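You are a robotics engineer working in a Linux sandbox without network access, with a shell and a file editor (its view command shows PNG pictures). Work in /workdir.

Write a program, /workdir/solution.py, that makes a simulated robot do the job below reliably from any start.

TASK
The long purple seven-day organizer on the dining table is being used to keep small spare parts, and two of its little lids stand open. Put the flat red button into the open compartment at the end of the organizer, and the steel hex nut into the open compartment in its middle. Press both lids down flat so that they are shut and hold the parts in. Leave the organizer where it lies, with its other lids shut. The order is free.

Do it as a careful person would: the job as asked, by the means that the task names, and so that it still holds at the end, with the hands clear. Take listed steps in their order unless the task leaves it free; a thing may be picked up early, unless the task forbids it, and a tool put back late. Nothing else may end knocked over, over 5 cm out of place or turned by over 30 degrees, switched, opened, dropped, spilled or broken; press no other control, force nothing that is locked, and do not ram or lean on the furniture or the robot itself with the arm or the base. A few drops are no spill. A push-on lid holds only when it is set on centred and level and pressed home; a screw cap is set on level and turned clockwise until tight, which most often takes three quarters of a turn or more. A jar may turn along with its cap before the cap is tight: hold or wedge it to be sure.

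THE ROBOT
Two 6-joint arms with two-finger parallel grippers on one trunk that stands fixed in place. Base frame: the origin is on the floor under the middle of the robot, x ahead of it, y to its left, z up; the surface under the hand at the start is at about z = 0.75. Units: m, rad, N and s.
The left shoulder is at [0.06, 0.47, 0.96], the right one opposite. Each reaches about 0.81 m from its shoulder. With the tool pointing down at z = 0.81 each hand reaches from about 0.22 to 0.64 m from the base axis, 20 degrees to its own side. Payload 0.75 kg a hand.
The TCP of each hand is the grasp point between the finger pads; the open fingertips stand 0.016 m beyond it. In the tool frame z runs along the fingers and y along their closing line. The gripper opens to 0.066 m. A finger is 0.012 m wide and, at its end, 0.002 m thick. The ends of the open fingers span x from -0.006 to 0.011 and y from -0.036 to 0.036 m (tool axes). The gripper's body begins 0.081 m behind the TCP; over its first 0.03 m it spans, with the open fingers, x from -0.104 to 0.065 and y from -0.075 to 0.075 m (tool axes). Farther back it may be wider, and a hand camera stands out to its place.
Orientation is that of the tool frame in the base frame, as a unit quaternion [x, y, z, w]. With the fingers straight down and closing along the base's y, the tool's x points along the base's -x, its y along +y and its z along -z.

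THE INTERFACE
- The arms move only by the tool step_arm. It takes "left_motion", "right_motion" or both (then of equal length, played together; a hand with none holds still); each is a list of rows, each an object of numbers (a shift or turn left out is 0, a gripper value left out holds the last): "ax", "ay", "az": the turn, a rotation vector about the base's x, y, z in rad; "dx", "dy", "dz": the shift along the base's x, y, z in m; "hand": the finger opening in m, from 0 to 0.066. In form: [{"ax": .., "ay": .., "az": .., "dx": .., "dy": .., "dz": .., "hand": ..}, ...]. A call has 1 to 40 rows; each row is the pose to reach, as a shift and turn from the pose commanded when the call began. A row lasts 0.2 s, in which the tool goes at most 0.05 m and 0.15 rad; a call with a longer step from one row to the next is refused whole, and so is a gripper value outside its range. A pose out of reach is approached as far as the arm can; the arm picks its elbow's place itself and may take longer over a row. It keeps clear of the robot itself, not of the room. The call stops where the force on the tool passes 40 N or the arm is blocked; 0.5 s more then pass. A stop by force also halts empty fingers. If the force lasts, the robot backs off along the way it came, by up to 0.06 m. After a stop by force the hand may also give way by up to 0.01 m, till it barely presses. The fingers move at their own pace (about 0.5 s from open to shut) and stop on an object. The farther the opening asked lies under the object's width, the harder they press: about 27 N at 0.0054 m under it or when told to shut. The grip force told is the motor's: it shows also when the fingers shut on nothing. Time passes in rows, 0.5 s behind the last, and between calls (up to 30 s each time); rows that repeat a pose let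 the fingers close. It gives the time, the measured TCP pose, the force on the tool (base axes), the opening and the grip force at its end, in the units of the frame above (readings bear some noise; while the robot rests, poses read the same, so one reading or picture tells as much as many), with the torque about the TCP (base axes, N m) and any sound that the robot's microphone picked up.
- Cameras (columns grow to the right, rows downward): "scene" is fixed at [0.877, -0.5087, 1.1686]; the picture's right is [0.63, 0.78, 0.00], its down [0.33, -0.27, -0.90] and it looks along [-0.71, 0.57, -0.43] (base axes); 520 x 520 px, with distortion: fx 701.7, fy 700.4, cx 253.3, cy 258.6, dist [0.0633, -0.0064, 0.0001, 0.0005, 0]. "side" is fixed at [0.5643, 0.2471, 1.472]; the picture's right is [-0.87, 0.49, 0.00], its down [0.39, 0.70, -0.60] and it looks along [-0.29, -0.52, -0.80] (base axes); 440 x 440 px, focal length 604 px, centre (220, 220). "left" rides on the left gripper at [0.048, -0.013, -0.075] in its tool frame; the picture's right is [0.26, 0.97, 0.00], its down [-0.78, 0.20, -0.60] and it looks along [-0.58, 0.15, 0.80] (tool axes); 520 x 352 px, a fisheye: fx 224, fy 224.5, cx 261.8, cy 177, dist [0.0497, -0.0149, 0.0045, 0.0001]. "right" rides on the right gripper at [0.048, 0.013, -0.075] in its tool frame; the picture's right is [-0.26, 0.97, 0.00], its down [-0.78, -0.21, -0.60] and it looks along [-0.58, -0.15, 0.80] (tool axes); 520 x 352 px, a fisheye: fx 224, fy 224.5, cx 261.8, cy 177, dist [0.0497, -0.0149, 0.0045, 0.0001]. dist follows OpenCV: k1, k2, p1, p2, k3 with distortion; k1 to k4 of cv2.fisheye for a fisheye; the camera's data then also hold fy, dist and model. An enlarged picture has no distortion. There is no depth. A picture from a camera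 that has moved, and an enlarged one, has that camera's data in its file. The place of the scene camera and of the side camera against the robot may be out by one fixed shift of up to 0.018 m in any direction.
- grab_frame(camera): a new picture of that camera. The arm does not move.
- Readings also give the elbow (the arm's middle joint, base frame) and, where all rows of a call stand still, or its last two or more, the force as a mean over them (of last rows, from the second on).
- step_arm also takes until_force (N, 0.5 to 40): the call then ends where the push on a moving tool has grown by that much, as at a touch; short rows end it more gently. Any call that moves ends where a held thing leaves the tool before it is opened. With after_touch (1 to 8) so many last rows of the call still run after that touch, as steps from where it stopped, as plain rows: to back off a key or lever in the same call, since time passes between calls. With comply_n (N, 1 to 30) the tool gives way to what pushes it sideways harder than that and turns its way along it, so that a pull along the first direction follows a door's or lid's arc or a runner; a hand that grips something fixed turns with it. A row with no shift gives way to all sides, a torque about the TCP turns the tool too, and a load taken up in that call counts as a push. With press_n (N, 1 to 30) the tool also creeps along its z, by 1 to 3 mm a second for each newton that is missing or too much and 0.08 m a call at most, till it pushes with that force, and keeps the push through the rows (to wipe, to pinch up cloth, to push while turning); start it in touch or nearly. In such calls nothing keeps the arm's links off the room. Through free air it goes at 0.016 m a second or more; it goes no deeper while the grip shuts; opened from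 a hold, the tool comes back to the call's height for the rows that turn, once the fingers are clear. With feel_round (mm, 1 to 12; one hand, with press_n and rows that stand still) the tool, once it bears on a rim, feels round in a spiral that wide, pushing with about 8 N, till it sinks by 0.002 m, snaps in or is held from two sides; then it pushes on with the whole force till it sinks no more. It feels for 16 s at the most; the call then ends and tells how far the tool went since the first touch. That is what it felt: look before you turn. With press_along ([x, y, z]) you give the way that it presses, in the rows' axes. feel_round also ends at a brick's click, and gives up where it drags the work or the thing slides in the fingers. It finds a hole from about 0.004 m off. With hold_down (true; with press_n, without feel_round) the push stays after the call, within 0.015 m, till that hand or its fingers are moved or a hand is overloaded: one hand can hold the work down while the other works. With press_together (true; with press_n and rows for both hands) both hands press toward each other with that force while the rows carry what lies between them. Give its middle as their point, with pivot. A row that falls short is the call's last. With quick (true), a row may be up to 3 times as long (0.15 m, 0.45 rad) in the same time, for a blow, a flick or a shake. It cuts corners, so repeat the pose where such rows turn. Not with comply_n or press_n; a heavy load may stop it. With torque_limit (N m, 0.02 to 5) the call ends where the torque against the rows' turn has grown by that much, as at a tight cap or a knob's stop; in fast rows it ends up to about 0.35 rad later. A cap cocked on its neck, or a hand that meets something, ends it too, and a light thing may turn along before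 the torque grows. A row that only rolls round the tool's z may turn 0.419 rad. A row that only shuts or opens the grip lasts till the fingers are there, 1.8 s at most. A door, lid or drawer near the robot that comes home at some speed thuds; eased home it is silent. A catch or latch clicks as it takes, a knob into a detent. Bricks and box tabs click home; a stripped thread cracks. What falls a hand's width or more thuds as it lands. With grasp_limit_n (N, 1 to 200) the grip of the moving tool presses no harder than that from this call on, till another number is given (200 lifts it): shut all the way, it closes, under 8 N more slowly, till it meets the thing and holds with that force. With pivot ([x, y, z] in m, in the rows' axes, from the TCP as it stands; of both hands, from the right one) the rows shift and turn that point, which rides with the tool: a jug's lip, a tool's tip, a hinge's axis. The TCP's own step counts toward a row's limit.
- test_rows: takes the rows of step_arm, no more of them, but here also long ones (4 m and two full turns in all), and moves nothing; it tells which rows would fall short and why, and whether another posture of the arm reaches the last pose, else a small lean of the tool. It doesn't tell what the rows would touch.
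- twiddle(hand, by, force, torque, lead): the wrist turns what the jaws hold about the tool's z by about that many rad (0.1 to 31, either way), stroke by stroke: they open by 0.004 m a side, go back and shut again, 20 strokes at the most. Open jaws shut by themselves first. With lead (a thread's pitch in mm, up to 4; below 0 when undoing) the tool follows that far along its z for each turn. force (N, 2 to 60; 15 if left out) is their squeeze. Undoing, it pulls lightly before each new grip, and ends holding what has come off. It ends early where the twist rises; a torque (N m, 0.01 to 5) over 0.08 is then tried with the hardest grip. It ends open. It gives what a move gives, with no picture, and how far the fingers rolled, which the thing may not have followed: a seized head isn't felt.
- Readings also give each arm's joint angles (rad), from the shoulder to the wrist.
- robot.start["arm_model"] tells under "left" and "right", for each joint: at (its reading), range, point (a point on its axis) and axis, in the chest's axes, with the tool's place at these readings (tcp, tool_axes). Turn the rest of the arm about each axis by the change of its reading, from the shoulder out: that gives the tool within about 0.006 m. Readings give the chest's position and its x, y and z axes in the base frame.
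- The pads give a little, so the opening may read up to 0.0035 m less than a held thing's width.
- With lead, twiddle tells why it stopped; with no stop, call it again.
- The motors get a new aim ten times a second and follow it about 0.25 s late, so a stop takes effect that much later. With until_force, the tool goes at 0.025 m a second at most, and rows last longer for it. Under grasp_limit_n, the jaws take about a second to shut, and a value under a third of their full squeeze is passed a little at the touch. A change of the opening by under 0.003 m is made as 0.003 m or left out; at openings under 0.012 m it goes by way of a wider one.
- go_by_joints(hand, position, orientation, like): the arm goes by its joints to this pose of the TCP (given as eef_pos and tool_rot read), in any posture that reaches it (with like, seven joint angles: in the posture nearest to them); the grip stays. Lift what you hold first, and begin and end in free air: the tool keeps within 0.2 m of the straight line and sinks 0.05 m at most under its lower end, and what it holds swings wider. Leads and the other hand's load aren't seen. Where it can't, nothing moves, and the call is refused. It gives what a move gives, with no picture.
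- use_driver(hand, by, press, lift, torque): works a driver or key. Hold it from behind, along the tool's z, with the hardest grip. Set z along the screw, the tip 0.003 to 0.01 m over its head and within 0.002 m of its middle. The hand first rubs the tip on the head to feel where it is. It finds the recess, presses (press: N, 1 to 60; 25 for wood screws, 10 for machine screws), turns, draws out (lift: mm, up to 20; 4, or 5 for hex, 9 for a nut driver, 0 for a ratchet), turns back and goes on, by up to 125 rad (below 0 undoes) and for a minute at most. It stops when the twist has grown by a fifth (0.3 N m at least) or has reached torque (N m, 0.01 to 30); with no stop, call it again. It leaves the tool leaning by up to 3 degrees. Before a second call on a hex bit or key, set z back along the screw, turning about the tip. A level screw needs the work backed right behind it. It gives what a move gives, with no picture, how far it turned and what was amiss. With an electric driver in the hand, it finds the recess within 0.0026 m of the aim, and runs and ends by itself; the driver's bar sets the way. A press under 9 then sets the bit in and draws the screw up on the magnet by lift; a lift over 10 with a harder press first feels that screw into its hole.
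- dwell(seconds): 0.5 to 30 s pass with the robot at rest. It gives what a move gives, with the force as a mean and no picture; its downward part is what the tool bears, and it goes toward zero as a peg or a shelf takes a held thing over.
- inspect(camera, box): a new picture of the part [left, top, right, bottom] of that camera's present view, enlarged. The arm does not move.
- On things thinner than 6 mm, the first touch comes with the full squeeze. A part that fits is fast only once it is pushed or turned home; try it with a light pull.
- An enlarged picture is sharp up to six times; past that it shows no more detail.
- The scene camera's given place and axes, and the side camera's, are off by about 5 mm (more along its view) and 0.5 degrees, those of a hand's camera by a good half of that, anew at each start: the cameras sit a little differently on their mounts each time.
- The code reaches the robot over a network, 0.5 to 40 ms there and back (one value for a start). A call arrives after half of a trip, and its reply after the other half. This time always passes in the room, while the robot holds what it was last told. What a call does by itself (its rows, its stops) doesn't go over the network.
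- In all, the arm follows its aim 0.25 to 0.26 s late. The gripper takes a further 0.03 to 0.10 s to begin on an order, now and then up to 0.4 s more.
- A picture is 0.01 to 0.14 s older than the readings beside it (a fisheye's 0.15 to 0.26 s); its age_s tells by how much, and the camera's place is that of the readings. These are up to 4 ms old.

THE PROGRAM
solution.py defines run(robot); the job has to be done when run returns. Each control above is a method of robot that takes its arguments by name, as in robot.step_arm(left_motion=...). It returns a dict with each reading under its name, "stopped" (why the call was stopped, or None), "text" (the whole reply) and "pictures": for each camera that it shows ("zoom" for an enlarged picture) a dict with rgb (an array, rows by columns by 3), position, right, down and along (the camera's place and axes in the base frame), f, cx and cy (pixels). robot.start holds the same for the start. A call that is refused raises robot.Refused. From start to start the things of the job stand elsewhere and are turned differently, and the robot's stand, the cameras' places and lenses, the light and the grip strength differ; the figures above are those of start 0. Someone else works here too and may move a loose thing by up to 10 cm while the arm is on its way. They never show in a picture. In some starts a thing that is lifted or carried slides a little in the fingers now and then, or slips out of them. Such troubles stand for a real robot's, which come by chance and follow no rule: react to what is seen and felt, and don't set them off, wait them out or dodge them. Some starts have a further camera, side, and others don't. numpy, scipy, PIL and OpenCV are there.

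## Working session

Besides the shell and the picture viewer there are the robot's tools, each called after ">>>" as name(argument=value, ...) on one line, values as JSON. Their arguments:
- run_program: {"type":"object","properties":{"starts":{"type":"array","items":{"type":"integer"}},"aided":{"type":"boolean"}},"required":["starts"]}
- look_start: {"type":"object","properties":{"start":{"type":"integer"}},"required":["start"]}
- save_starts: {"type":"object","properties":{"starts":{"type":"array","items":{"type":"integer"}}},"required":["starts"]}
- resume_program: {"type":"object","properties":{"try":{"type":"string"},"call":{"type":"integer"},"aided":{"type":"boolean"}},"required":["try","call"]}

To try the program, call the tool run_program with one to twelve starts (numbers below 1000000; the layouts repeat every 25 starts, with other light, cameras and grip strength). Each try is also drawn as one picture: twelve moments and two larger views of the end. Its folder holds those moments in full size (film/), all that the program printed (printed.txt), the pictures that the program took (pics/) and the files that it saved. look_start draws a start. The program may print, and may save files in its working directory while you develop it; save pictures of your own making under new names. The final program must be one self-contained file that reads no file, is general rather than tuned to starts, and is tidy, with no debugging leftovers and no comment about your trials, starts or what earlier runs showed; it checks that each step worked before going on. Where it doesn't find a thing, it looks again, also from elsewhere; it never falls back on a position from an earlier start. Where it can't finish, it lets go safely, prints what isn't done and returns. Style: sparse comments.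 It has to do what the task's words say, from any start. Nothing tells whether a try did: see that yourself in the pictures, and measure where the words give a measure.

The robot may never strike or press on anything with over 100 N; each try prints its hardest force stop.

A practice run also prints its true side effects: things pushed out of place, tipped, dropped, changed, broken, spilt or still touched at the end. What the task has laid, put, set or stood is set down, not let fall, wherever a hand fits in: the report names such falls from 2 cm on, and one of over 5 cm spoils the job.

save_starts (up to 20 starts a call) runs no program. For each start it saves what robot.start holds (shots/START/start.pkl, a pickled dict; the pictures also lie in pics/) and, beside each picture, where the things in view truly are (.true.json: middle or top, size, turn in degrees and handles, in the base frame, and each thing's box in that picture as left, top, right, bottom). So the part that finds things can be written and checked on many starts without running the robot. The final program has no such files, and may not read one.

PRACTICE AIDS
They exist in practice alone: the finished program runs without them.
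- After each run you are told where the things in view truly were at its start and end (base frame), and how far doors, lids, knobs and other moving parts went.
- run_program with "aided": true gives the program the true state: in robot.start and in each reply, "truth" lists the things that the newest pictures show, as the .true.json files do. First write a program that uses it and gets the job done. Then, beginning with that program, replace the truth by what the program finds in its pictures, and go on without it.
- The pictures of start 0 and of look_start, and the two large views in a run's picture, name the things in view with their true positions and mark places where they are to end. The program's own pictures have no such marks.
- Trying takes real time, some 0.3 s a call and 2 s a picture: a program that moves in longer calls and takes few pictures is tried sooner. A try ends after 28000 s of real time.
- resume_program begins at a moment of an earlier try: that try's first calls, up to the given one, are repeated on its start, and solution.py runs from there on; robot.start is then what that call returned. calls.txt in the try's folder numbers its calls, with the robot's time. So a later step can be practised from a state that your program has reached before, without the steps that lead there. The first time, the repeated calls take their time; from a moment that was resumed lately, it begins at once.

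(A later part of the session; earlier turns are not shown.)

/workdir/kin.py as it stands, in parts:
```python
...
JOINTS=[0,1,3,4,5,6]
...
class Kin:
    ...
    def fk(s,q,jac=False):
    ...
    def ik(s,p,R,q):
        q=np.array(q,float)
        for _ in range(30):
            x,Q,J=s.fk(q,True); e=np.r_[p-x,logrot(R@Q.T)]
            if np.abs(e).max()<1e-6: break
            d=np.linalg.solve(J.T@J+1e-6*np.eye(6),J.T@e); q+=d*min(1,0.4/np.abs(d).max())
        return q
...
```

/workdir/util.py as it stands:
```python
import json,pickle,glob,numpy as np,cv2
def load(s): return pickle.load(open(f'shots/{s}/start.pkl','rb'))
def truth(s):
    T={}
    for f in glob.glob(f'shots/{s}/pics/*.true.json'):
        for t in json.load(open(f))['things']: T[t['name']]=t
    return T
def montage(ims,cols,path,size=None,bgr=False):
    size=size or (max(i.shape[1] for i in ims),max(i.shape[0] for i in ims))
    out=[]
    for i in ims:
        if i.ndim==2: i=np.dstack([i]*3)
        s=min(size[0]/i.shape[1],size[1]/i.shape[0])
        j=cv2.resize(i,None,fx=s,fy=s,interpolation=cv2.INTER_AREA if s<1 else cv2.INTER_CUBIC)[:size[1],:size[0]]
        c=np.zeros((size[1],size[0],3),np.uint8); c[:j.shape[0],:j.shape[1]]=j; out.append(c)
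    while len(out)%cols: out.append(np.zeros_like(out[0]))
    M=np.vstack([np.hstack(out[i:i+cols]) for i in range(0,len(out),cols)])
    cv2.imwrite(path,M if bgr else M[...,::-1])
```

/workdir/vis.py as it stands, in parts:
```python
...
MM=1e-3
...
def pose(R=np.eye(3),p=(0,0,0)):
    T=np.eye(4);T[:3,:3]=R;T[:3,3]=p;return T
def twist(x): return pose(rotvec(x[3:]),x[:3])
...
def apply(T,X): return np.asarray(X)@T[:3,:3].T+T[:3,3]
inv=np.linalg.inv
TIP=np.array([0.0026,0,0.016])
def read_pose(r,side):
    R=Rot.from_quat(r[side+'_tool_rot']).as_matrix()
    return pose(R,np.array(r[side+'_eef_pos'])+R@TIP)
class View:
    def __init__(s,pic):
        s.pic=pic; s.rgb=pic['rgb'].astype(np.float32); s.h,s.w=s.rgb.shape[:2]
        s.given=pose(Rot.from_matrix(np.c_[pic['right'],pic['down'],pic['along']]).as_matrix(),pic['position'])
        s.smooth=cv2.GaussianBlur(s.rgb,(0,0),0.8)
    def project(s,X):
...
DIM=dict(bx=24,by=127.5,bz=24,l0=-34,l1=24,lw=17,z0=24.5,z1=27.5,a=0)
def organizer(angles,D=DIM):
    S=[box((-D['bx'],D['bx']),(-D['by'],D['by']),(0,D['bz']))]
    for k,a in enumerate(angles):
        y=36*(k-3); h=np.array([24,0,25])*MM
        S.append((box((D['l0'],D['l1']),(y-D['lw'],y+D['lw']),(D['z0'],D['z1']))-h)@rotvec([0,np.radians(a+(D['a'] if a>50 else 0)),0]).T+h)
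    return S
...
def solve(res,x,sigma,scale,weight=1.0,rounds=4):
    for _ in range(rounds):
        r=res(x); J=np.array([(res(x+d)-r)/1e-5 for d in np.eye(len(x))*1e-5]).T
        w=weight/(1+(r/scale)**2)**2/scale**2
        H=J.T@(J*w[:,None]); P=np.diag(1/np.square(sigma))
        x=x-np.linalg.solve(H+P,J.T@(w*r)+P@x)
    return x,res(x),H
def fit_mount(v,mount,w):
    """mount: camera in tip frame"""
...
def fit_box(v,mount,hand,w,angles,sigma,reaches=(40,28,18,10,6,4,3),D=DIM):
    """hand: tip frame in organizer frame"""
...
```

View /workdir/pics/a.png

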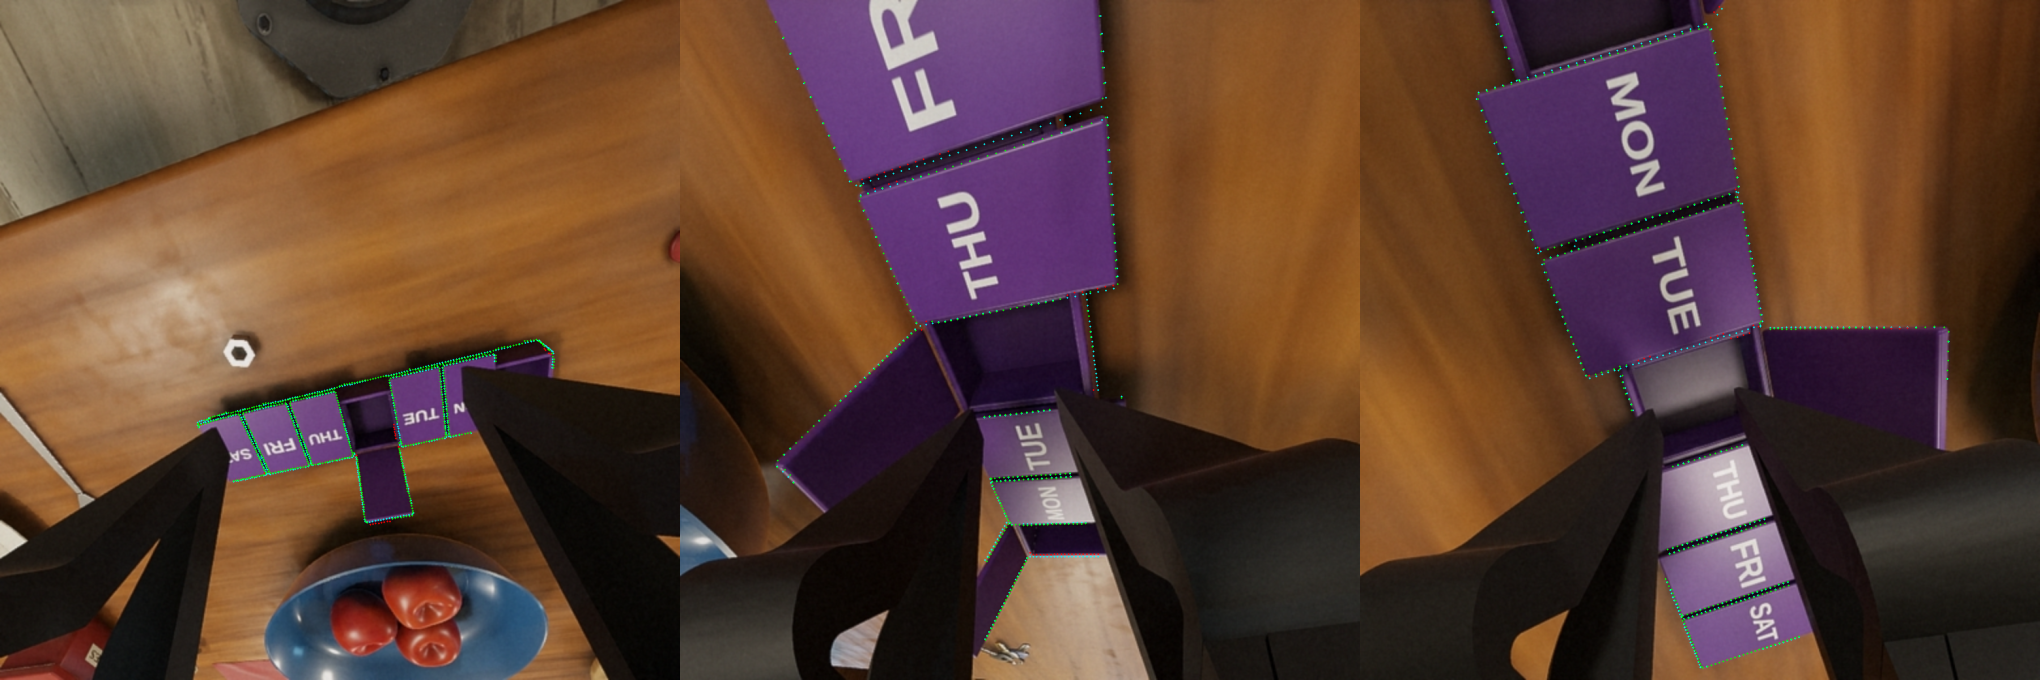

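```bash
cd /workdir; cat > an5.py <<'E'
from vis import *; from util import *; import vis,sys,time
from scipy.optimize import least_squares
np.set_printoptions(precision=2,suppress=True,linewidth=200)
ANG=np.array([0,0,0,110,0,0,110.])
D=pickle.load(open('D.pkl','rb')); D=[d for i,d in enumerate(D) if i%2==0 or 'dist' in d[0].pic]
keys=list(DIM)
for it in range(3):
    obs=[fit_box(v,M,H,w,ANG,[8*MM]*3+[0.07]*3,(6,4,3)) for v,M,H,w in D]
    print(np.mean([o[2] for o in obs]))
    p=np.array([DIM[k] for k in keys],float)
    for _ in range(3):
        A=np.eye(len(p))*1.0;b=np.zeros(len(p))
        for (v,M,_,w),(H,_,_,(uv,tgt,r,P,n,rim)) in zip(D,obs):
            def res(x):
                S=np.array(organizer(ANG,dict(zip(keys,p+x[6:])))); i,a,b=P[:,9:12].astype(int).T; Y=S[i,a]+(S[i,b]-S[i,a])*P[:,14:15]
                return ((v.project(apply(inv(H@twist(x[:6])@M),Y))-tgt)*n).sum(1)
            x=np.zeros(6+len(p)); r=res(x); J=np.array([(res(x+d)-r)/1e-5 for d in np.eye(len(x))*1e-5]).T
            sw=1/np.sqrt(1+(r/1.5)**2); J=J*sw[:,None]; r=r*sw
            Q,_=np.linalg.qr(J[:,:6]); Jd=J[:,6:]-Q@(Q.T@J[:,6:]); A+=Jd.T@Jd; b+=Jd.T@r
        p-=np.linalg.solve(A,b)
    DIM.update(zip(keys,p)); print({k:round(float(x),2) for k,x in DIM.items()})
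E
python3 an5.py
```

```text
0.8672283383064174
{'bx': 23.82, 'by': 127.33, 'bz': 21.92, 'l0': -33.67, 'l1': 23.91, 'lw': 16.83, 'z0': 24.87, 'z1': 27.03, 'a': 0.69}
0.9150367478818952
{'bx': 23.91, 'by': 127.49, 'bz': 21.73, 'l0': -33.71, 'l1': 23.8, 'lw': 16.81, 'z0': 24.94, 'z1': 26.96, 'a': 0.47}
0.9129366842351126
{'bx': 23.94, 'by': 127.51, 'bz': 21.72, 'l0': -33.73, 'l1': 23.77, 'lw': 16.8, 'z0': 24.89, 'z1': 26.96, 'a': 0.42}
```

```bash
cd /workdir; sed -i "s/^DIM=.*/DIM=dict(bx=23.9,by=127.4,bz=23.3,l0=-33.7,l1=23.8,lw=16.8,z0=24.9,z1=27.0,a=0.3)/" vis.py; cat > an6.py <<'E'
from kin import *; from vis import *; from util import *; import vis,sys,time
np.set_printoptions(precision=1,suppress=True,linewidth=200)
ANG=np.array([0,0,0,110,0,0,110.])
for run in ('003_start1','003_start8'):
  L=pickle.load(open(f'runs/{run}/log.pkl','rb')); ims=[]
  o=[t for t in L[0]['r']['truth'] if t['name']=='evening pill organizer'][0]['centre']; O=pose(p=[o[0],o[1],0.75])
  mount={};K={s:Kin(L[0]['r'],s) for s in('left','right')}
  for e in L[1:]:
    if e['tag'] in('go','rand'): last=e['r']
    if e['tag'] in('partz',):
        v=View(e['r']['pictures']['zoom']); side=e['side']; m=inv(read_pose(last,side))@v.given; w=last[side+'_gripper_width']
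        M,x,q,dbg=fit_mount(v,m,w); mount[side]=(m,M)
  dq={s:np.zeros(6) for s in K};n=0
  for e in L[1:]:
    if e['tag'] in('go','rand'): last=e['r']
    if e['tag'] in('surveyz','partz','cellz','randz','cellhi'):
        v=View(list(e['r']['pictures'].values())[0]); side=e['side']; w=last[side+'_gripper_width']; m,M=mount[side]
        H0=v.given@inv(m); k=K[side]; q=k.ik(H0[:3,3]-H0[:3,:3]@TIP,H0[:3,:3],np.array(last[side+'_joint angles'])[JOINTS])
        x,R=k.fk(q+dq[side]); H1=pose(R,x+R@TIP)
        f=fit_box(v,M,inv(O)@H1,w,ANG,[8*MM]*3+[0.07]*3)
        if f is None: continue
        H=O@f[0]; d=k.ik(H[:3,3]-H[:3,:3]@TIP,H[:3,:3],q)-q; dq[side]=d
        n+=1
        if e['tag']!='randz' or n%4==0: print(side[0],e['tag'],np.round(q,2),d*1000,'pred err',(H[:3,3]-H1[:3,3])*1000,round(f[2],2))
E
python3 an6.py | sed 's/  */ /g'
```

```text
r surveyz [ 0.8 0.4 1.4 -0. 1.4 0.8] [ -5.1 10.9 -25. 1.6 9.7 -8.2] pred err [4.6 2.2 2.3] 0.97
r partz [ 0.7 0.5 1.8 -0. 0.9 0.7] [ 15. -3.4 4.5 -19.5 -12.6 18.8] pred err [-6.8 0.9 -1. ] 0.97
r cellhi [0.7 0.5 1.5 0. 1. 0.7] [ 15.3 1. 1.9 -25.4 -15. 20.9] pred err [ 1.3 -0. -1.3] 0.89
r cellhi [ 0.7 0.5 1.5 0. 1. -0.9] [ 12. -5.2 12.4 -12.5 -27.3 15.1] pred err [-0.5 0.2 0.4] 0.92
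r cellz [ 0.7 0.6 1.6 0. 0.8 -0.9] [ 16.1 -2.5 8.5 -22.3 -25.1 20.8] pred err [-0. 0.9 -0.3] 0.77
r randz [ 0.7 0.6 1.6 0.1 0.8 -0.9] [ 16.3 -1.3 7.6 -21.6 -25.5 19.7] pred err [-0. 0.3 -0. ] 0.85
r randz [ 0.7 0.6 1.5 0. 0.8 -0.9] [ 15.5 -2.6 9.2 -20.3 -25.7 18.3] pred err [-0.1 0.1 0. ] 0.82
r randz [ 0.7 0.6 1.6 0. 0.7 -0.9] [ 15.1 -1. 7.1 -19.1 -25.1 16. ] pred err [ 0.3 -0.1 -0.2] 0.84
r cellhi [0.7 0.5 1.4 0. 1. 2.2] [ 22.3 -7.8 17.7 -37.1 -26.6 33.5] pred err [-1.4 -1.3 0. ] 0.94
r cellz [0.7 0.6 1.5 0. 0.8 2.3] [ 19.5 -6.2 15.5 -32.5 -25.4 31.1] pred err [ 0.7 -0.4 -0.2] 0.95
l surveyz [1. 1. 0.3 0. 1.8 1. ] [ 12.3 25. -48.6 -35.4 5.1 -24.7] pred err [ 5.3 -7.9 1.3] 0.96
l cellhi [ 0.9 1. 0.6 -0. 1.4 0.9] [ 30.6 -9.4 26. -65.7 -47. -11. ] pred err [-4.8 -2.8 -1.3] 0.92
l cellhi [ 0.9 1. 0.5 -0. 1.4 2.5] [ 35.3 20.4 -34.5 -68.9 -5.3 -7.6] pred err [-1.3 -1.8 0.2] 0.92
l cellz [ 0.9 1. 0.8 -0.1 1.1 2.5] [ 43.3 8.3 -9.6 -92.7 -19.3 9.6] pred err [-1.4 0.7 0.3] 0.94
l randz [ 0.9 1. 0.8 -0.1 1.2 2.5] [ 20.9 32.3 -69.1 -22.5 34.8 -31.5] pred err [ 0.4 -0.1 1.3] 0.88
l randz [ 0.9 1. 0.8 -0.1 1.2 2.5] [ 31.1 18.5 -34.4 -54.6 0.5 -13. ] pred err [-0. -0.2 0.2] 0.89
l randz [ 0.9 1. 0.8 -0.1 1.1 2.5] [ 29. 19.9 -40.8 -45.1 10.1 -17.6] pred err [0.7 0.4 1.2] 0.86
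l cellhi [ 0.9 1. 0.6 -0. 1.4 -0.7] [ 35.3 -29.9 62.7 -75.3 -72.4 -1.4] pred err [1.2 0.8 0.3] 0.93
l cellz [ 0.9 1. 0.8 -0. 1.1 -0.7] [ 35.6 -15.4 30.6 -72.4 -44.8 9.4] pred err [ 0. -0.8 0.5] 0.9
r surveyz [ 0.9 0.5 1.3 -0. 1.4 0.9] [-38. -0.3 -6.6 88.1 13.2 -79.5] pred err [-0.9 -0. 3.1] 0.97
r partz [0.7 0.5 1.6 0. 1. 0.7] [-33.4 -11.1 10.9 84.5 2.6 -76.9] pred err [-3. -0.8 0.5] 0.9
r cellhi [0.8 0.6 1.3 0. 1. 0.7] [-33.4 -13.7 18.7 86.9 -8.7 -82.7] pred err [-0.1 0.4 -0.6] 0.87
r cellhi [ 0.8 0.6 1.3 0. 1. -0.8] [-37.6 -25. 42.3 100.6 -25.5 -93.4] pred err [-2. -1.7 -0.7] 0.92
r cellz [ 0.8 0.7 1.4 0. 0.8 -0.8] [-34.9 -18.9 31.1 95.4 -14.3 -90.6] pred err [-0.1 1.1 -0.4] 0.87
r randz [ 0.7 0.7 1.4 0. 0.9 -0.8] [-34.1 -18.8 34. 94.9 -26.2 -88.9] pred err [ 0.8 0.9 -0.3] 0.86
r randz [ 0.8 0.7 1.4 0. 0.9 -0.8] [-35.5 -17.3 28.6 95.2 -12.9 -90.9] pred err [ 0.3 -0.3 -0.1] 0.84
r randz [ 0.8 0.7 1.5 0. 0.8 -0.8] [-35.8 -16.1 25.5 97.2 -7.3 -93.5] pred err [-0.2 -0.2 -0.3] 0.83
r cellhi [0.8 0.6 1.3 0. 1. 2.3] [-29.1 -19.3 28.5 71.6 -16.6 -71.2] pred err [ 1.5 -0.3 1. ] 0.99
r cellz [ 0.8 0.7 1.4 -0. 0.8 2.3] [-33.2 -15.5 22.7 79.2 -10.1 -78.4] pred err [ 0.8 -0.6 -0.5] 0.93
l surveyz [1. 0.7 0.8 0. 1.6 1. ] [ 1. 46.6 -90.2 -20.5 61.6 -110.8] pred err [ 5.3 -0.7 1.5] 0.98
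l cellhi [ 0.9 0.8 0.9 -0. 1.2 0.9] [ 9.5 10.2 -13.6 -30.1 8.2 -107.6] pred err [-5.2 1. -1.8] 0.93
l cellhi [ 0.9 0.8 0.9 -0. 1.2 2.4] [ 19.8 15.9 -28.8 -47.3 16.7 -94. ] pred err [-1. -3. 1.6] 0.93
l cellz [ 0.9 0.8 1.1 -0. 1. 2.5] [ 17.7 16.3 -29.9 -45.1 20.1 -94.2] pred err [ 0.4 1. -0.1] 0.98
l randz [ 0.9 0.8 1.1 -0. 1. 2.5] [ 17.9 20.1 -37.7 -44.5 28.8 -92.1] pred err [0.2 0.5 0. ] 0.85
l randz [ 0.9 0.8 1.1 -0.1 1. 2.5] [ 15.9 21.4 -39.1 -37.7 27.9 -97.7] pred err [-0.2 -0.1 -0.4] 0.95
l randz [ 0.9 0.9 1.1 -0.1 1. 2.5] [ 22.3 15.1 -26.3 -57.7 18. -83.8] pred err [-0.6 0.7 0. ] 0.9
l cellhi [ 0.9 0.8 0.9 -0. 1.2 -0.7] [ 14.5 -4.5 12.6 -49.8 -14.1 -96.4] pred err [ 1.3 3. -0.2] 0.98
l cellz [ 0.9 0.9 1. -0. 1. -0.7] [ 14.4 -3.8 5.5 -52.6 -0.8 -90.7] pred err [0.1 1. 1.3] 0.96
```

```bash
cd /workdir; mkdir -p src; cat > src/a_geom.py <<'E'
"""Puts the button and the nut into the pill organizer and presses both lids shut.

The hand cameras measure the fingertips against the organizer and the parts; the arm's own
readings only bridge the short moves between two looks.
"""
import cv2
import numpy as np
from scipy.spatial.transform import Rotation

MM = 1e-3
DEG = np.pi / 180
UP = np.array([0.0, 0.0, 1.0])
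DOWN = np.diag([-1.0, 1.0, -1.0])
TABLE_Z = 0.75
TIP = np.array([4.0, 0.0, 16.0]) * MM  # middle of the fingertips, from the TCP
WIDE_OPEN = 0.066

# Organizer frame: origin under its middle, x toward the hinges, y along the row of cells.
PITCH = 36 * MM
HINGE = np.array([24.0, 0.0, 25.0]) * MM
LID_OPEN = 110.0
LID_TOP = 27.3 * MM
CELL_FLOOR = 2 * MM
MIDDLE = 3

inv = np.linalg.inv
norm = np.linalg.norm


class Trouble(Exception):
    pass


# ---------------------------------------------------------------- geometry

def turn(v):
    return cv2.Rodrigues(np.asarray(v, float))[0]


def pose(R=np.eye(3), p=(0, 0, 0)):
    T = np.eye(4)
    T[:3, :3], T[:3, 3] = R, p
    return T


def shifted(T, d):
    return pose(T[:3, :3], T[:3, 3] + d)


def twist(x):
    return pose(turn(x[3:]), x[:3])


def untwist(T):
    return np.r_[T[:3, 3], Rotation.from_matrix(T[:3, :3]).as_rotvec()]


def gap(A, B):
    """Shift and turn from pose A to pose B, in the outer frame's axes."""
    return np.r_[B[:3, 3] - A[:3, 3], untwist(B @ inv(A))[3:]]


def between(A, B, t):
    d = gap(A, B) * t
    return pose(turn(d[3:]) @ A[:3, :3], A[:3, 3] + d[:3])


def apply(T, X):
    return np.asarray(X) @ T[:3, :3].T + T[:3, 3]


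def slopes(f, x, h=1e-5):
    y = f(x)
    return y, np.array([(f(x + d) - y) / h for d in h * np.eye(len(x))]).T


# A solid is a convex body of eight corners, ordered like those of box().
FACES = np.array([(0, 1, 3, 2), (4, 6, 7, 5), (0, 4, 5, 1), (2, 3, 7, 6), (0, 2, 6, 4), (1, 5, 7, 3)])
TOP_FACE = 5
EDGES = [(a, a + s, [i for i, f in enumerate(FACES) if a in f and a + s in f])
         for a in range(8) for s in (1, 2, 4) if not a & s]


def box(xs, ys, zs):
    return np.array([[x, y, z] for x in xs for y in ys for z in zs], float) * MM


def planes(solid):
    F = solid[FACES]
    n = np.cross(F[:, 2] - F[:, 0], F[:, 3] - F[:, 1])
    n *= (np.sign(((F.mean(1) - solid.mean(0)) * n).sum(1)) / norm(n, axis=1))[:, None]
    return n, (n * F.mean(1)).sum(1)


def hidden(solids, eye, X, reach=1.0, grow=-0.1 * MM):
    """Which rays from the eye through X meet a solid within reach times their length."""
    hit = np.zeros(len(X), bool)
    for solid in solids:
        n, d = planes(solid)
        along = (X - eye) @ n.T
        t = (d + grow - n @ eye) / np.where(np.abs(along) < 1e-12, 1e-12, along)
        hit |= np.where(along < 0, t, 0).max(1) < np.where(along >= 0, t, reach).min(1).clip(max=reach)
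    return hit


def wire(solid, step):
    return np.vstack([np.linspace(solid[a], solid[b], int(norm(solid[b] - solid[a]) / step) + 2)
                      for a, b, _ in EDGES])


def clearance(planed, X):
    """Least distance of the points X[..., n, 3] from solids given by their planes."""
    return np.min([(X @ n.T - d).max(-1).min(-1) for n, d in planed], axis=0)


def finger_pair(opening, low, high):
    """Two mirrored solids between sections (height, x from, x to, y from, y to), in the tip frame."""
    return [np.array([[s[1 + i], side * (opening / 2 / MM + s[3 + k]), -s[0]]
                      for i in (0, 1) for k in (0, 1) for s in (low, high)]) * MM for side in (-1, 1)]


def blades(opening):
    return finger_pair(opening, (0, -5, 5, -0.09, 1.67), (48, -22.04, 14.41, 4.61, 23.22))


def fingers(opening):
    return (blades(opening) + finger_pair(opening, (48, -22, 15, 4, 24), (100, -34, 22, 6, 32))
            + finger_pair(opening, (54, -28, 24, 5, 28), (76, -32, 27, 6, 31)))


GRIPPER_BODY = [box((-32, 61), (-75, 75), (-127, -97)), box((-108, -32), (-25, 25), (-145, -97))]


def cell_middle(cell):
    return np.array([0.0, (cell - MIDDLE) * PITCH, 0.0])


def lid(cell, angle):
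    flat = box((-33.7, 23.8), (-16.8, 16.8), (24.9, 27.0)) - HINGE
    return flat @ turn([0, angle * DEG, 0]).T + HINGE + cell_middle(cell)


def organizer(lids):
    return [box((-23.9, 23.9), (-127.4, 127.4), (0, 23.3))] + [lid(k, a) for k, a in enumerate(lids)]


def walls(cell):
    y = cell_middle(cell)[1] / MM
    row, height = (-127.5, 127.5), (-10, 24)
    return [box((-24, -21), row, height), box((21, 24), row, height),
            box((-24, 24), (-127.5, y - 16.5), height), box((-24, 24), (y + 16.5, 127.5), height)]

E
cat > src/b_vision.py <<'E'

# ---------------------------------------------------------------- pictures

class View:
    def __init__(self, picture):
        self.lens = picture
        self.rgb = cv2.GaussianBlur(np.asarray(picture['rgb'], np.float32), (0, 0), 0.8)
        axes = np.c_[picture['right'], picture['down'], picture['along']]
        self.pose = pose(Rotation.from_matrix(axes).as_matrix(), picture['position'])
        self.screens = []  # solids in front of the lens, in the camera's frame

    @property
    def eye(self):
        return self.pose[:3, 3]

    def pixels(self, X):
        """Picture points of points in the camera's frame."""
        c = self.lens
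        xy = X[..., :2] / np.maximum(X[..., 2:], 1e-4)
        r = norm(xy, axis=-1, keepdims=True) + 1e-9
        if c.get('model') == 'fisheye':
            a = np.arctan(r)
            xy = xy * a / r * (1 + sum(k * a ** (2 * i + 2) for i, k in enumerate(c['dist'])))
        elif 'dist' in c:
            r = np.minimum(r, 1)
            xy = xy * (1 + c['dist'][0] * r ** 2 + c['dist'][1] * r ** 4)
        return xy * [c['f'], c.get('fy', c['f'])] + [c['cx'] - 0.5, c['cy'] - 0.5]

    def shows(self, X, margin=3):
        uv = self.pixels(X)
        seen = ((uv > margin) & (uv < np.array(self.rgb.shape[1::-1]) - 1 - margin)).all(-1)
        seen &= X[..., 2] > np.maximum(0.02, 0.5 * norm(X, axis=-1))
        seen[seen] = ~hidden(self.screens, np.zeros(3), X[seen], grow=1.2 * MM)
        return seen

    def plan(self, middle, half, step):
        """Top view of the level square about middle: colours, what is seen of it, its points."""
        s = np.arange(-half, half + step / 2, step)
        X = middle + np.stack(np.meshgrid(s, s, [0.0], indexing='ij'), -1)[:, :, 0]
        C = apply(inv(self.pose), X)
        return sample(self.rgb, self.pixels(C)), self.shows(C), X


def sample(image, uv):
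    uv = uv.clip(-1e4, 1e4).astype(np.float32)
    return cv2.remap(image, uv[..., 0], uv[..., 1], cv2.INTER_LINEAR, borderMode=cv2.BORDER_REPLICATE)


def purple(rgb):
    return (np.minimum(rgb[..., 2], 1.6 * rgb[..., 0]) - rgb[..., 1]) / (rgb.sum(-1) + 25)


def red(rgb):
    r, g, b = np.moveaxis(rgb, -1, 0)
    return np.minimum(r - 2 * g + b, 2 * (r - b)).clip(0) / (r + g + b + 25)


def tint(rgb):
    """Brightness and two colour differences, so that shade counts less than colour."""
    r, g, b = np.moveaxis(np.log(rgb + 20), -1, 0)
    return np.stack([(r + g + b) / 4, r - b, r - 2 * g + b], -1)


def outline(solids, eye, step):
    """Points on the solids' contours and upper edges: place, direction, outward side, flags."""
    rows = []
    for index, V in enumerate(solids):
        n, d = planes(V)
        facing = n @ eye > d
        for a, b, (f, g) in EDGES:
            contour, upper = facing[f] != facing[g], TOP_FACE in (f, g)
            if contour or (upper and facing[f]):
                e = V[b] - V[a]
                count = max(1, int(norm(e) / step))
                out = np.cross(e, V[a] - eye)
                out *= np.sign(out @ (V[a] - (V if contour else V[1::2]).mean(0))) / norm(out)
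                t = (np.arange(count)[:, None] + 0.5) / count
                rows.append(np.c_[V[a] + t * e, np.tile(np.r_[e / norm(e), out, index, contour, upper], (count, 1))])
    return np.vstack(rows)


def edge_normals(view, to_camera, P):
    uv, ahead, outward = (view.pixels(apply(to_camera, P[:, :3] + 1e-4 * d)) for d in (0, P[:, 3:6], P[:, 6:9]))
    n = (ahead - uv)[:, ::-1] * [1, -1]
    return uv, n * (np.sign(((outward - uv) * n).sum(1)) / (norm(n, axis=1) + 1e-12))[:, None]


def find_edges(image, uv, n, reach, least):
    """How far along n the image falls most steeply (a colour image: changes most), and whether it does."""
    s = np.arange(-reach - 2.0, reach + 3)
    line = uv[:, None] + s[:, None] * n[:, None]
    profile = sum(sample(image, line + k * (n[:, ::-1] * [1, -1])[:, None]) for k in (-1.5, 0, 1.5)) / 3
    g = profile[:, :-2] - profile[:, 2:]
    if g.ndim == 3:
        g = norm(g, axis=2)
    peak = (g[:, 1:-1] >= g[:, :-2]) & (g[:, 1:-1] >= g[:, 2:])
    k = np.argmax(np.where(peak, g[:, 1:-1], -1) * (1 - 0.4 * (s[2:-2] / reach) ** 2), 1)
    i = np.arange(len(uv))
    a, b, c = g[i, k], g[i, k + 1], g[i, k + 2]
    return s[k + 2] + 0.5 * (a - c) / np.minimum(a - 2 * b + c, -1e-9), peak[i, k] & (b > least)


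def align(view, to_camera, x, spread, reaches, points, measure, weight=0.1, slack=1.5):
    """Moves a model, to_camera(x), onto the picture's edges.

    Gives x, its covariance, the share of edge points that agree, and their number.
    """
    prior = np.diag(1 / np.square(spread))
    for reach in reaches:
        P = points(x, reach)
        if len(P) < 16:
            return x, inv(prior), 0.0, 0
        uv, n = edge_normals(view, to_camera(x), P)
        offset, found = measure(P, uv, n, reach)
        X, goal, n = P[found, :3], (uv + offset[:, None] * n)[found], n[found]
        scale = max(reach / 2.5, 1.0)
        for _ in range(4):
            r, J = slopes(lambda x: ((view.pixels(apply(to_camera(x), X)) - goal) * n).sum(1), x)
            w = weight / scale ** 2 / (1 + (r / scale) ** 2) ** 2
            H = J.T @ (J * w[:, None]) + prior
            x = x - np.linalg.solve(H, J.T @ (w * r) + prior @ x)
    agree = int((np.abs(r) < slack).sum())
    return x, inv(H), agree / len(P), agree


def fit_mount(view, mount, opening):
    """The camera's pose in the tip frame, from the outline of the fingers."""
    dark = -np.log(view.rgb.max(-1) + 10)

    def to_camera(x):
        return inv(mount @ twist(x))

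    def points(x, reach):
        P = outline(blades(opening), inv(to_camera(x))[:3, 3], 0.7 * MM)
        return P[(P[:, 10] > 0) & (P[:, 2] > -0.03) & view.shows(apply(to_camera(x), P[:, :3]))]

    def measure(P, uv, n, reach):
        return find_edges(dark, uv, n, reach, 0.12) if reach > 3 else find_edges(view.rgb, uv, n, reach, 10)

    x, _, share, _ = align(view, to_camera, np.zeros(6), [3 * MM] * 3 + [0.3 * DEG] * 3,
                           (40, 24, 14, 8, 4, 3), points, measure, weight=0.3, slack=1.0)
    return mount @ twist(x), share


def fit_organizer(view, frame, mount, lids, spread, reaches=(28, 18, 10, 6, 4, 3)):
    """Corrects frame, which carries the camera at mount and is given in the organizer's frame."""
    solids = organizer(lids)
    colour, light = purple(view.rgb), np.log(view.rgb.sum(-1) + 30)
    shut = np.r_[False, np.asarray(lids) < 5]

    def to_camera(x):
        return inv(frame @ twist(x) @ mount)

    def points(x, reach):
        eye = inv(to_camera(x))[:3, 3]
        P = outline(solids, eye, 2 * MM)
        C = apply(to_camera(x), P[:, :3])
        P = P[view.shows(C) & ~hidden(view.screens, np.zeros(3), C, 3, 1.2 * MM) & ~hidden(solids, eye, P[:, :3])]
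        for d in (0.4 * MM, 2.5 * MM):
            P[:, 10] *= ~hidden(solids, eye, P[:, :3] + d * P[:, 6:9], 3)
        return P[(P[:, 10] > 0) | ((P[:, 11] > 0) & shut[P[:, 9].astype(int)] & (reach <= 6))]

    def measure(P, uv, n, reach):
        offset, found = find_edges(colour, uv, n, reach, 0.04)
        if reach <= 3:
            extra, sharp = find_edges(view.rgb, uv + offset[:, None] * n, n, 1, 6)
            offset = offset + np.where(sharp, extra, 0)
        return np.where(P[:, 10] > 0, (offset, found), find_edges(light, uv, n, reach, 0.12))[0], \
            np.where(P[:, 10] > 0, found, find_edges(light, uv, n, reach, 0.12)[1])

    x, cov, share, count = align(view, to_camera, np.zeros(6), spread, reaches, points, measure)
    return frame @ twist(x), cov, share, count


def spot_organizer(view, middle, half, yaws, lid_sets):
    """Rough places of the organizer in a picture, best first, as (pose, lids)."""
    step = 2 * MM
    rgb, seen, X = view.plan(middle + LID_TOP * UP, half, step)
    score = (np.clip((purple(rgb) - 0.02) / 0.05, -1, 1) * seen).astype(np.float32)
    count, _, stats, centres = cv2.connectedComponentsWithStats((score > 0.9).astype(np.uint8))
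    if count < 2:
        return []
    col, row = centres[1 + np.argmax(stats[1:, cv2.CC_STAT_AREA])].astype(int)
    about, found = X[row, col] - LID_TOP * UP, []
    for lids in lid_sets:
        for yaw in yaws:
            R, stencil = turn(yaw * UP), np.zeros((181, 181), np.float32)
            for solid in organizer(lids):
                rays = solid @ R.T + about - view.eye
                flat = view.eye + rays * (X[0, 0, 2] - view.eye[2]) / np.minimum(rays[:, 2:], -0.01) - about
                cv2.fillConvexPoly(stencil, cv2.convexHull(np.round(flat[:, 1::-1] / step + 90).astype(np.int32)), 1)
            match = cv2.filter2D(score, -1, stencil, borderType=cv2.BORDER_CONSTANT)
            at = np.unravel_index(np.argmax(match), match.shape)
            found.append((match[at], pose(R, X[at] - LID_TOP * UP), lids))
    found.sort(key=lambda f: -f[0])
    return [f[1:] for f in found[:4] if f[0] > 300]


class Part:
    """A flat part. Its frame stands under its middle; rings are the outlines of its top."""

    def __init__(self, name, width, height, hole=None):
        self.name, self.width, self.height, self.hole = name, width, height, hole
        self.place = None

    def rim(self):
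        a = np.arange(6) * 60 * DEG + 30 * DEG if self.hole else np.arange(16) * np.pi / 8
        radius = self.width / 2 / (np.cos(30 * DEG) if self.hole else 1)
        return np.vstack([np.c_[radius * np.cos(a), radius * np.sin(a), 0 * a + z] for z in (0, self.height)])

    def edges(self, eye):
        if not self.hole:
            a = np.arange(64) * np.pi / 32
            out = np.c_[np.cos(a), np.sin(a), 0 * a]
            z = np.where(out @ eye > self.width / 2, 0.7 * MM, self.height - 0.7 * MM)
            return np.c_[out * (self.width / 2 - 0.1 * MM) + z[:, None] * UP, np.cross(UP, out), out]
        rows = []
        for width, side, count in ((self.width, 1, 8), (self.hole, -1, 4)):
            for a in np.arange(6) * 60 * DEG:
                out, along = np.array([np.cos(a), np.sin(a), 0]), np.array([-np.sin(a), np.cos(a), 0])
                rows += [np.r_[(out + t * along) * width / 2 + self.height * UP, along, side * out]
                         for t in np.linspace(-0.45, 0.45, count)]
        return np.array(rows)

    def spot(self, view, middle, half):
        """Likely poses on the level square about middle, best first, as (score, pose)."""
        step = (0.5 if half < 0.05 else 1.0) * MM
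        rgb, seen, X = view.plan(middle + self.height * UP, half + 0.016, step)
        image = cv2.GaussianBlur(tint(rgb) if self.hole else red(rgb)[..., None], (0, 0), 0.5 * MM / step)
        image = image.reshape(*seen.shape, -1)

        def at(radius, a, source=image):
            return np.roll(source, (-round(radius * np.cos(a) / step), -round(radius * np.sin(a) / step)), (0, 1))

        yaws = np.arange(0, 60, 10) * DEG if self.hole else [0.0]
        scores = []
        for yaw in yaws:
            if self.hole:
                sides = yaw + np.arange(6) * 60 * DEG
                face = np.array([at((self.width + self.hole) / 4, a) for a in yaw + np.arange(12) * 30 * DEG])
                top = face.mean(0)
                contrast = [norm(top - at(r, a), axis=-1) for a in sides
                            for r in (self.width / 2 + 1.7 * MM, self.hole / 2 - 1.7 * MM)]
                scores.append(np.sort(contrast, 0)[1:7].mean(0) - 1.5 * norm(face - top, axis=-1).mean(0))
            else:
                sides = np.arange(12) * 30 * DEG
                contrast = [at(self.width / 2 - 2.5 * MM, a) - at(self.width / 2 + 3 * MM, a) for a in sides]
                scores.append(2 * np.sort(contrast, 0)[1:7].mean(0)[..., 0])
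        border = int(0.016 / step)
        usable = np.pad(seen[border:-border, border:-border], border)
        usable &= cv2.blur(seen.astype(np.float32), (int(self.width / step),) * 2) > 0.8
        best, found = np.where(usable, np.max(scores, 0), 0), []
        while len(found) < 4 and best.max() > 0.04:
            i = np.unravel_index(np.argmax(best), best.shape)
            yaw = yaws[int(np.argmax([s[i] for s in scores]))]
            found.append((float(best[i]), pose(turn(yaw * UP), X[i] - self.height * UP)))
            best[norm(X - X[i], axis=-1) < self.width * 0.7] = 0
        return found

    def fit(self, view, place, spread, cover=()):
        """Corrects the part's pose by its edges; cover are solids that may hide some of them."""
        colour = tint(view.rgb) if self.hole else red(view.rgb)
        size = view.lens['f'] * MM / norm(place[:3, 3] - view.eye)

        def to_camera(x):
            return inv(view.pose) @ place @ twist(x)

        def points(x, reach):
            P = self.edges(inv(to_camera(x))[:3, 3])
            return P[view.shows(apply(to_camera(x), P[:, :3]))
                     & ~hidden(cover, view.eye, apply(place @ twist(x), P[:, :3]), grow=0.5 * MM)]

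        def measure(P, uv, n, reach):
            if reach <= 2 and not self.hole:
                offset, found = find_edges(colour, uv, n, reach, 0.015)
                extra, sharp = find_edges(view.rgb, uv + offset[:, None] * n, n, 1, 6)
                return offset + np.where(sharp, extra, 0), found
            return find_edges(colour, uv, n, reach, 0.04 if self.hole else 0.015)

        reaches = [max(2, round(r * size)) for r in (2.2, 1.5, 1.0, 0.6)] + [2]
        x, _, share, count = align(view, to_camera, np.zeros(6), spread, reaches, points, measure,
                                   weight=0.3, slack=max(1.0, 0.35 * size))
        return place @ twist(x), share, count

E
cat > t1.py <<'E'
exec(open('src/a_geom.py').read()+open('src/b_vision.py').read())
from util import load,truth,montage
import time
np.set_printoptions(precision=1,suppress=True,linewidth=200)
SETS=[[0,0,0,110,0,0,110],[110,0,0,110,0,0,0]]
B=Part('lost button',22*MM,4*MM);N=Part('hex nut',19*MM,10*MM,10*MM)
for s in range(15):
    S=load(s);T=truth(s); o=np.array(T['evening pill organizer']['centre']);o[2]=0.75
    out=f'{s}'
    for cam in ('scene','side','left','right'):
        v=View(S['pictures'][cam]); t=time.time()
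        if cam in('left','right'):
            R=Rotation.from_quat(S[cam+'_tool_rot']).as_matrix(); H=pose(R,S[cam+'_eef_pos']+R@TIP); v.screens=[apply(inv(v.pose)@H,f) for f in fingers(0.066)]
        c=spot_organizer(v,np.array([0.5,0,0.75]),0.45,np.arange(0,360,6)*DEG,SETS)
        best=None
        for O,l in c[:2]:
            F,cov,sh,n=fit_organizer(v,np.eye(4),inv(O)@v.pose,l,[0.02,0.02,0.008,0.02,0.02,0.1],(10,6,4,3))
            if best is None or n>best[0]: best=(n,sh,O@inv(F),l)
        if best: g=gap(pose(p=o),best[2]); out+=f' | {cam[:2]} {g[:3]*1000} {g[5]/DEG:.1f} {best[1]:.2f}'+('' if best[3]==SETS[0] else ' MIRROR')
        else: out+=f' | {cam} none'
        for P in (B,N):
            f=P.spot(v,o+[-0.05,0,0],0.3); tr=np.array(T[P.name]['centre'])
            good=[i for i,(sc,p) in enumerate(f) if norm(p[:2,3]-tr[:2])<0.04]
            out+=f' {P.name[0]}:'+(f'{f[good[0]][0]:.2f}' if good else '-')+'/'+'{:.2f}'.format(max([0]+[sc for i,(sc,p) in enumerate(f) if i not in good]))
    print(out.replace('  ',' '))
E
time python3 t1.py
```

```text
0 | sc [-0.3 -4.2 11.9] 0.3 0.96 l:0.48/0.12 h:0.40/0.15 | si [ 2.2 -9.5 2.4] 0.0 0.98 l:0.39/0.05 h:0.60/0.07 | le [381.9 -24.8  1.1] -161.3 0.17 l:0.35/0.12 h:0.26/0.09 | ri [367.1  0.7 -2.3] -44.0 0.14 MIRROR l:0.24/0.08 h:0.49/0.20
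1 | sc [ 4.2 -5.  4.4] -0.1 0.96 l:0.49/0.21 h:0.58/0.20 | si [3.4 8.9 8.7] 0.2 0.98 l:0.46/0.05 h:0.54/0.08 | le [-10.  10.6 -0.1] 2.5 0.84 MIRROR l:0.43/0.09 h:0.22/0.09 | ri [-0.9 -0.4 -3. ] -0.1 0.85 l:0.22/0.09 h:0.53/0.15
2 | sc [-0.7 5. 13.2] 0.9 0.88 l:0.21/0.16 h:0.27/0.11 | si [-8.3 2.8 4.1] -0.2 0.77 l:0.42/0.20 h:0.26/0.18 | le [ 6.2 -9.9 1.2] -0.2 0.80 l:0.32/0.09 h:0.19/0.09 | ri [ 1.5 -0.9 2.3] 2.4 0.89 l:-/0.08 h:0.59/0.16
3 | sc [5.1 6.2 4.7] 0.2 0.95 l:0.14/0.13 h:0.53/0.10 | si [4.6 2.7 3.5] -0.0 0.90 l:0.40/0.24 h:0.47/0.19 | le [465.8 38.8  4.4] -160.8 0.21 MIRROR l:0.28/0.09 h:0.10/0.07 | ri [-8.4 11.2 8.1] 0.9 0.91 l:-/0.06 h:0.52/0.15
4 | sc [13.9 -5.3 12.8] 0.4 0.95 l:0.44/0.19 h:0.25/0.15 | si [-1.6 3.9 7.6] -0.3 0.82 l:0.44/0.17 h:0.33/0.18 | le [357.5 93.9  0.2] 71.2 0.15 MIRROR l:0.26/0.10 h:0.21/0.08 | ri [404.4 72.4  2.8] 168.0 0.14 MIRROR l:0.25/0.10 h:0.14/0.09
5 | sc [-0.8 17.8 16.6] -0.1 0.93 l:0.14/0.30 h:0.14/0.14 | si [-5.  7.7 13.1] -0.0 0.95 l:0.49/0.13 h:0.37/0.22 | le [ 1. 21.3 -3.5] 0.3 0.78 l:0.32/0.10 h:0.13/0.14 | ri [-13.8 -11.6 -9.8] 6.0 0.88 l:-/0.11 h:0.56/0.16
6 | sc [-7.8 0.1 5. ] -0.1 0.89 l:0.32/0.09 h:0.18/0.09 | si [-3.3 -8.5 5.6] -0.0 0.91 l:0.50/0.13 h:0.37/0.20 | le [322.3 26.2 -0.4] -101.7 0.09 l:0.30/0.10 h:0.19/0.07 | ri [-18.7 -15.1 -9.5] -0.6 0.67 l:0.39/0.14 h:0.29/0.20
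7 | sc [-2.1 8. 10.4] -0.2 0.98 l:0.28/0.17 h:0.25/0.11 | si [ 1.1 -0.7 5.4] -0.1 0.90 l:0.42/0.27 h:0.50/0.18 | le [11.5 11.4 1.6] -14.1 0.62 l:-/0.12 h:0.15/0.13 | ri [367.9 -80.9  4.2] -21.5 0.12 l:0.32/0.10 h:0.28/0.12
8 | sc [-4. 14.3 16.6] -0.4 0.93 l:-/0.46 h:-/0.15 | si [ 0.1 -1.2 8.6] -0.3 0.91 l:0.15/0.11 h:0.27/0.11 | le [454.4 17.6  0.3] -149.4 0.20 l:0.46/0.17 h:0.27/0.11 | ri [447. -17.5  3.4] -176.2 0.13 MIRROR l:-/0.17 h:0.41/0.11
9 | sc [-15.1 -5.5  9.2] 0.2 0.93 l:0.39/0.12 h:0.29/0.21 | si [-6.8 -0.6 10.2] -0.1 0.97 l:0.54/0.15 h:0.51/0.15 | le [407.7 -7.5 -0.3] -149.3 0.25 l:-/0.15 h:0.15/0.07 | ri [460.3 -10.8  6. ] -24.5 0.11 MIRROR l:0.33/0.07 h:0.32/0.12
10 | sc [-7.8 11.1 6.4] -0.6 0.91 l:0.44/0.07 h:0.51/0.22 | si [-10.  -7.6 11.6] 0.2 0.98 l:0.50/0.10 h:0.48/0.20 | le [-16.9  0.2 -4.9] -4.9 0.85 MIRROR l:0.26/0.11 h:-/0.00 | ri [ 427.6 -101.1  1.2] -176.5 0.09 MIRROR l:0.22/0.07 h:0.39/0.18
11 | sc [2.1 3. 8.6] 0.1 0.96 l:0.10/0.11 h:0.59/0.06 | si [-6.8 -7.4 5.5] -0.1 0.87 l:0.53/0.20 h:0.44/0.23 | le [264.4 -18.1  0.6] -65.6 0.21 l:-/0.12 h:-/0.07 | ri [420.9 -43.7  0.9] 168.0 0.11 l:0.37/0.13 h:0.24/0.15
12 | sc [1.9 3.9 7.9] -0.4 0.84 l:0.44/0.20 h:0.41/0.27 | si [ 3.6 -8.9 10.1] 0.1 0.98 l:0.50/0.17 h:0.38/0.18 | le [379.1 35.8  1.8] -102.0 0.14 MIRROR l:0.26/0.09 h:0.16/0.08 | ri [-8.7 17.3 2.7] 2.1 0.75 l:0.33/0.12 h:0.26/0.17
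13 | sc [-11.7 -6.8 18.6] -0.2 0.95 l:0.32/0.23 h:-/0.21 | si [-9.6 -1.2 3.6] 0.1 0.93 l:0.44/0.20 h:0.31/0.19 | le [ 2.9 -4. -5.8] -2.3 0.84 l:0.35/0.09 h:0.24/0.09 | ri [-0.7 -2.1 1.2] -1.9 0.77 l:0.19/0.09 h:0.46/0.16
14 | sc [-16.4 -3.2  4.1] -0.2 0.98 l:0.44/0.13 h:0.42/0.19 | si [-10.8  5.5  6.3] 0.1 0.86 l:0.49/0.19 h:0.33/0.18 | le [ 10.5 -22.7  0.1] 4.5 0.87 l:0.27/0.10 h:-/0.18 | ri [13.7 -0.5 5.4] 3.8 0.55 l:0.42/0.11 h:0.34/0.12
real	3m6.554s
user	3m11.817s
sys	0m16.176s
```

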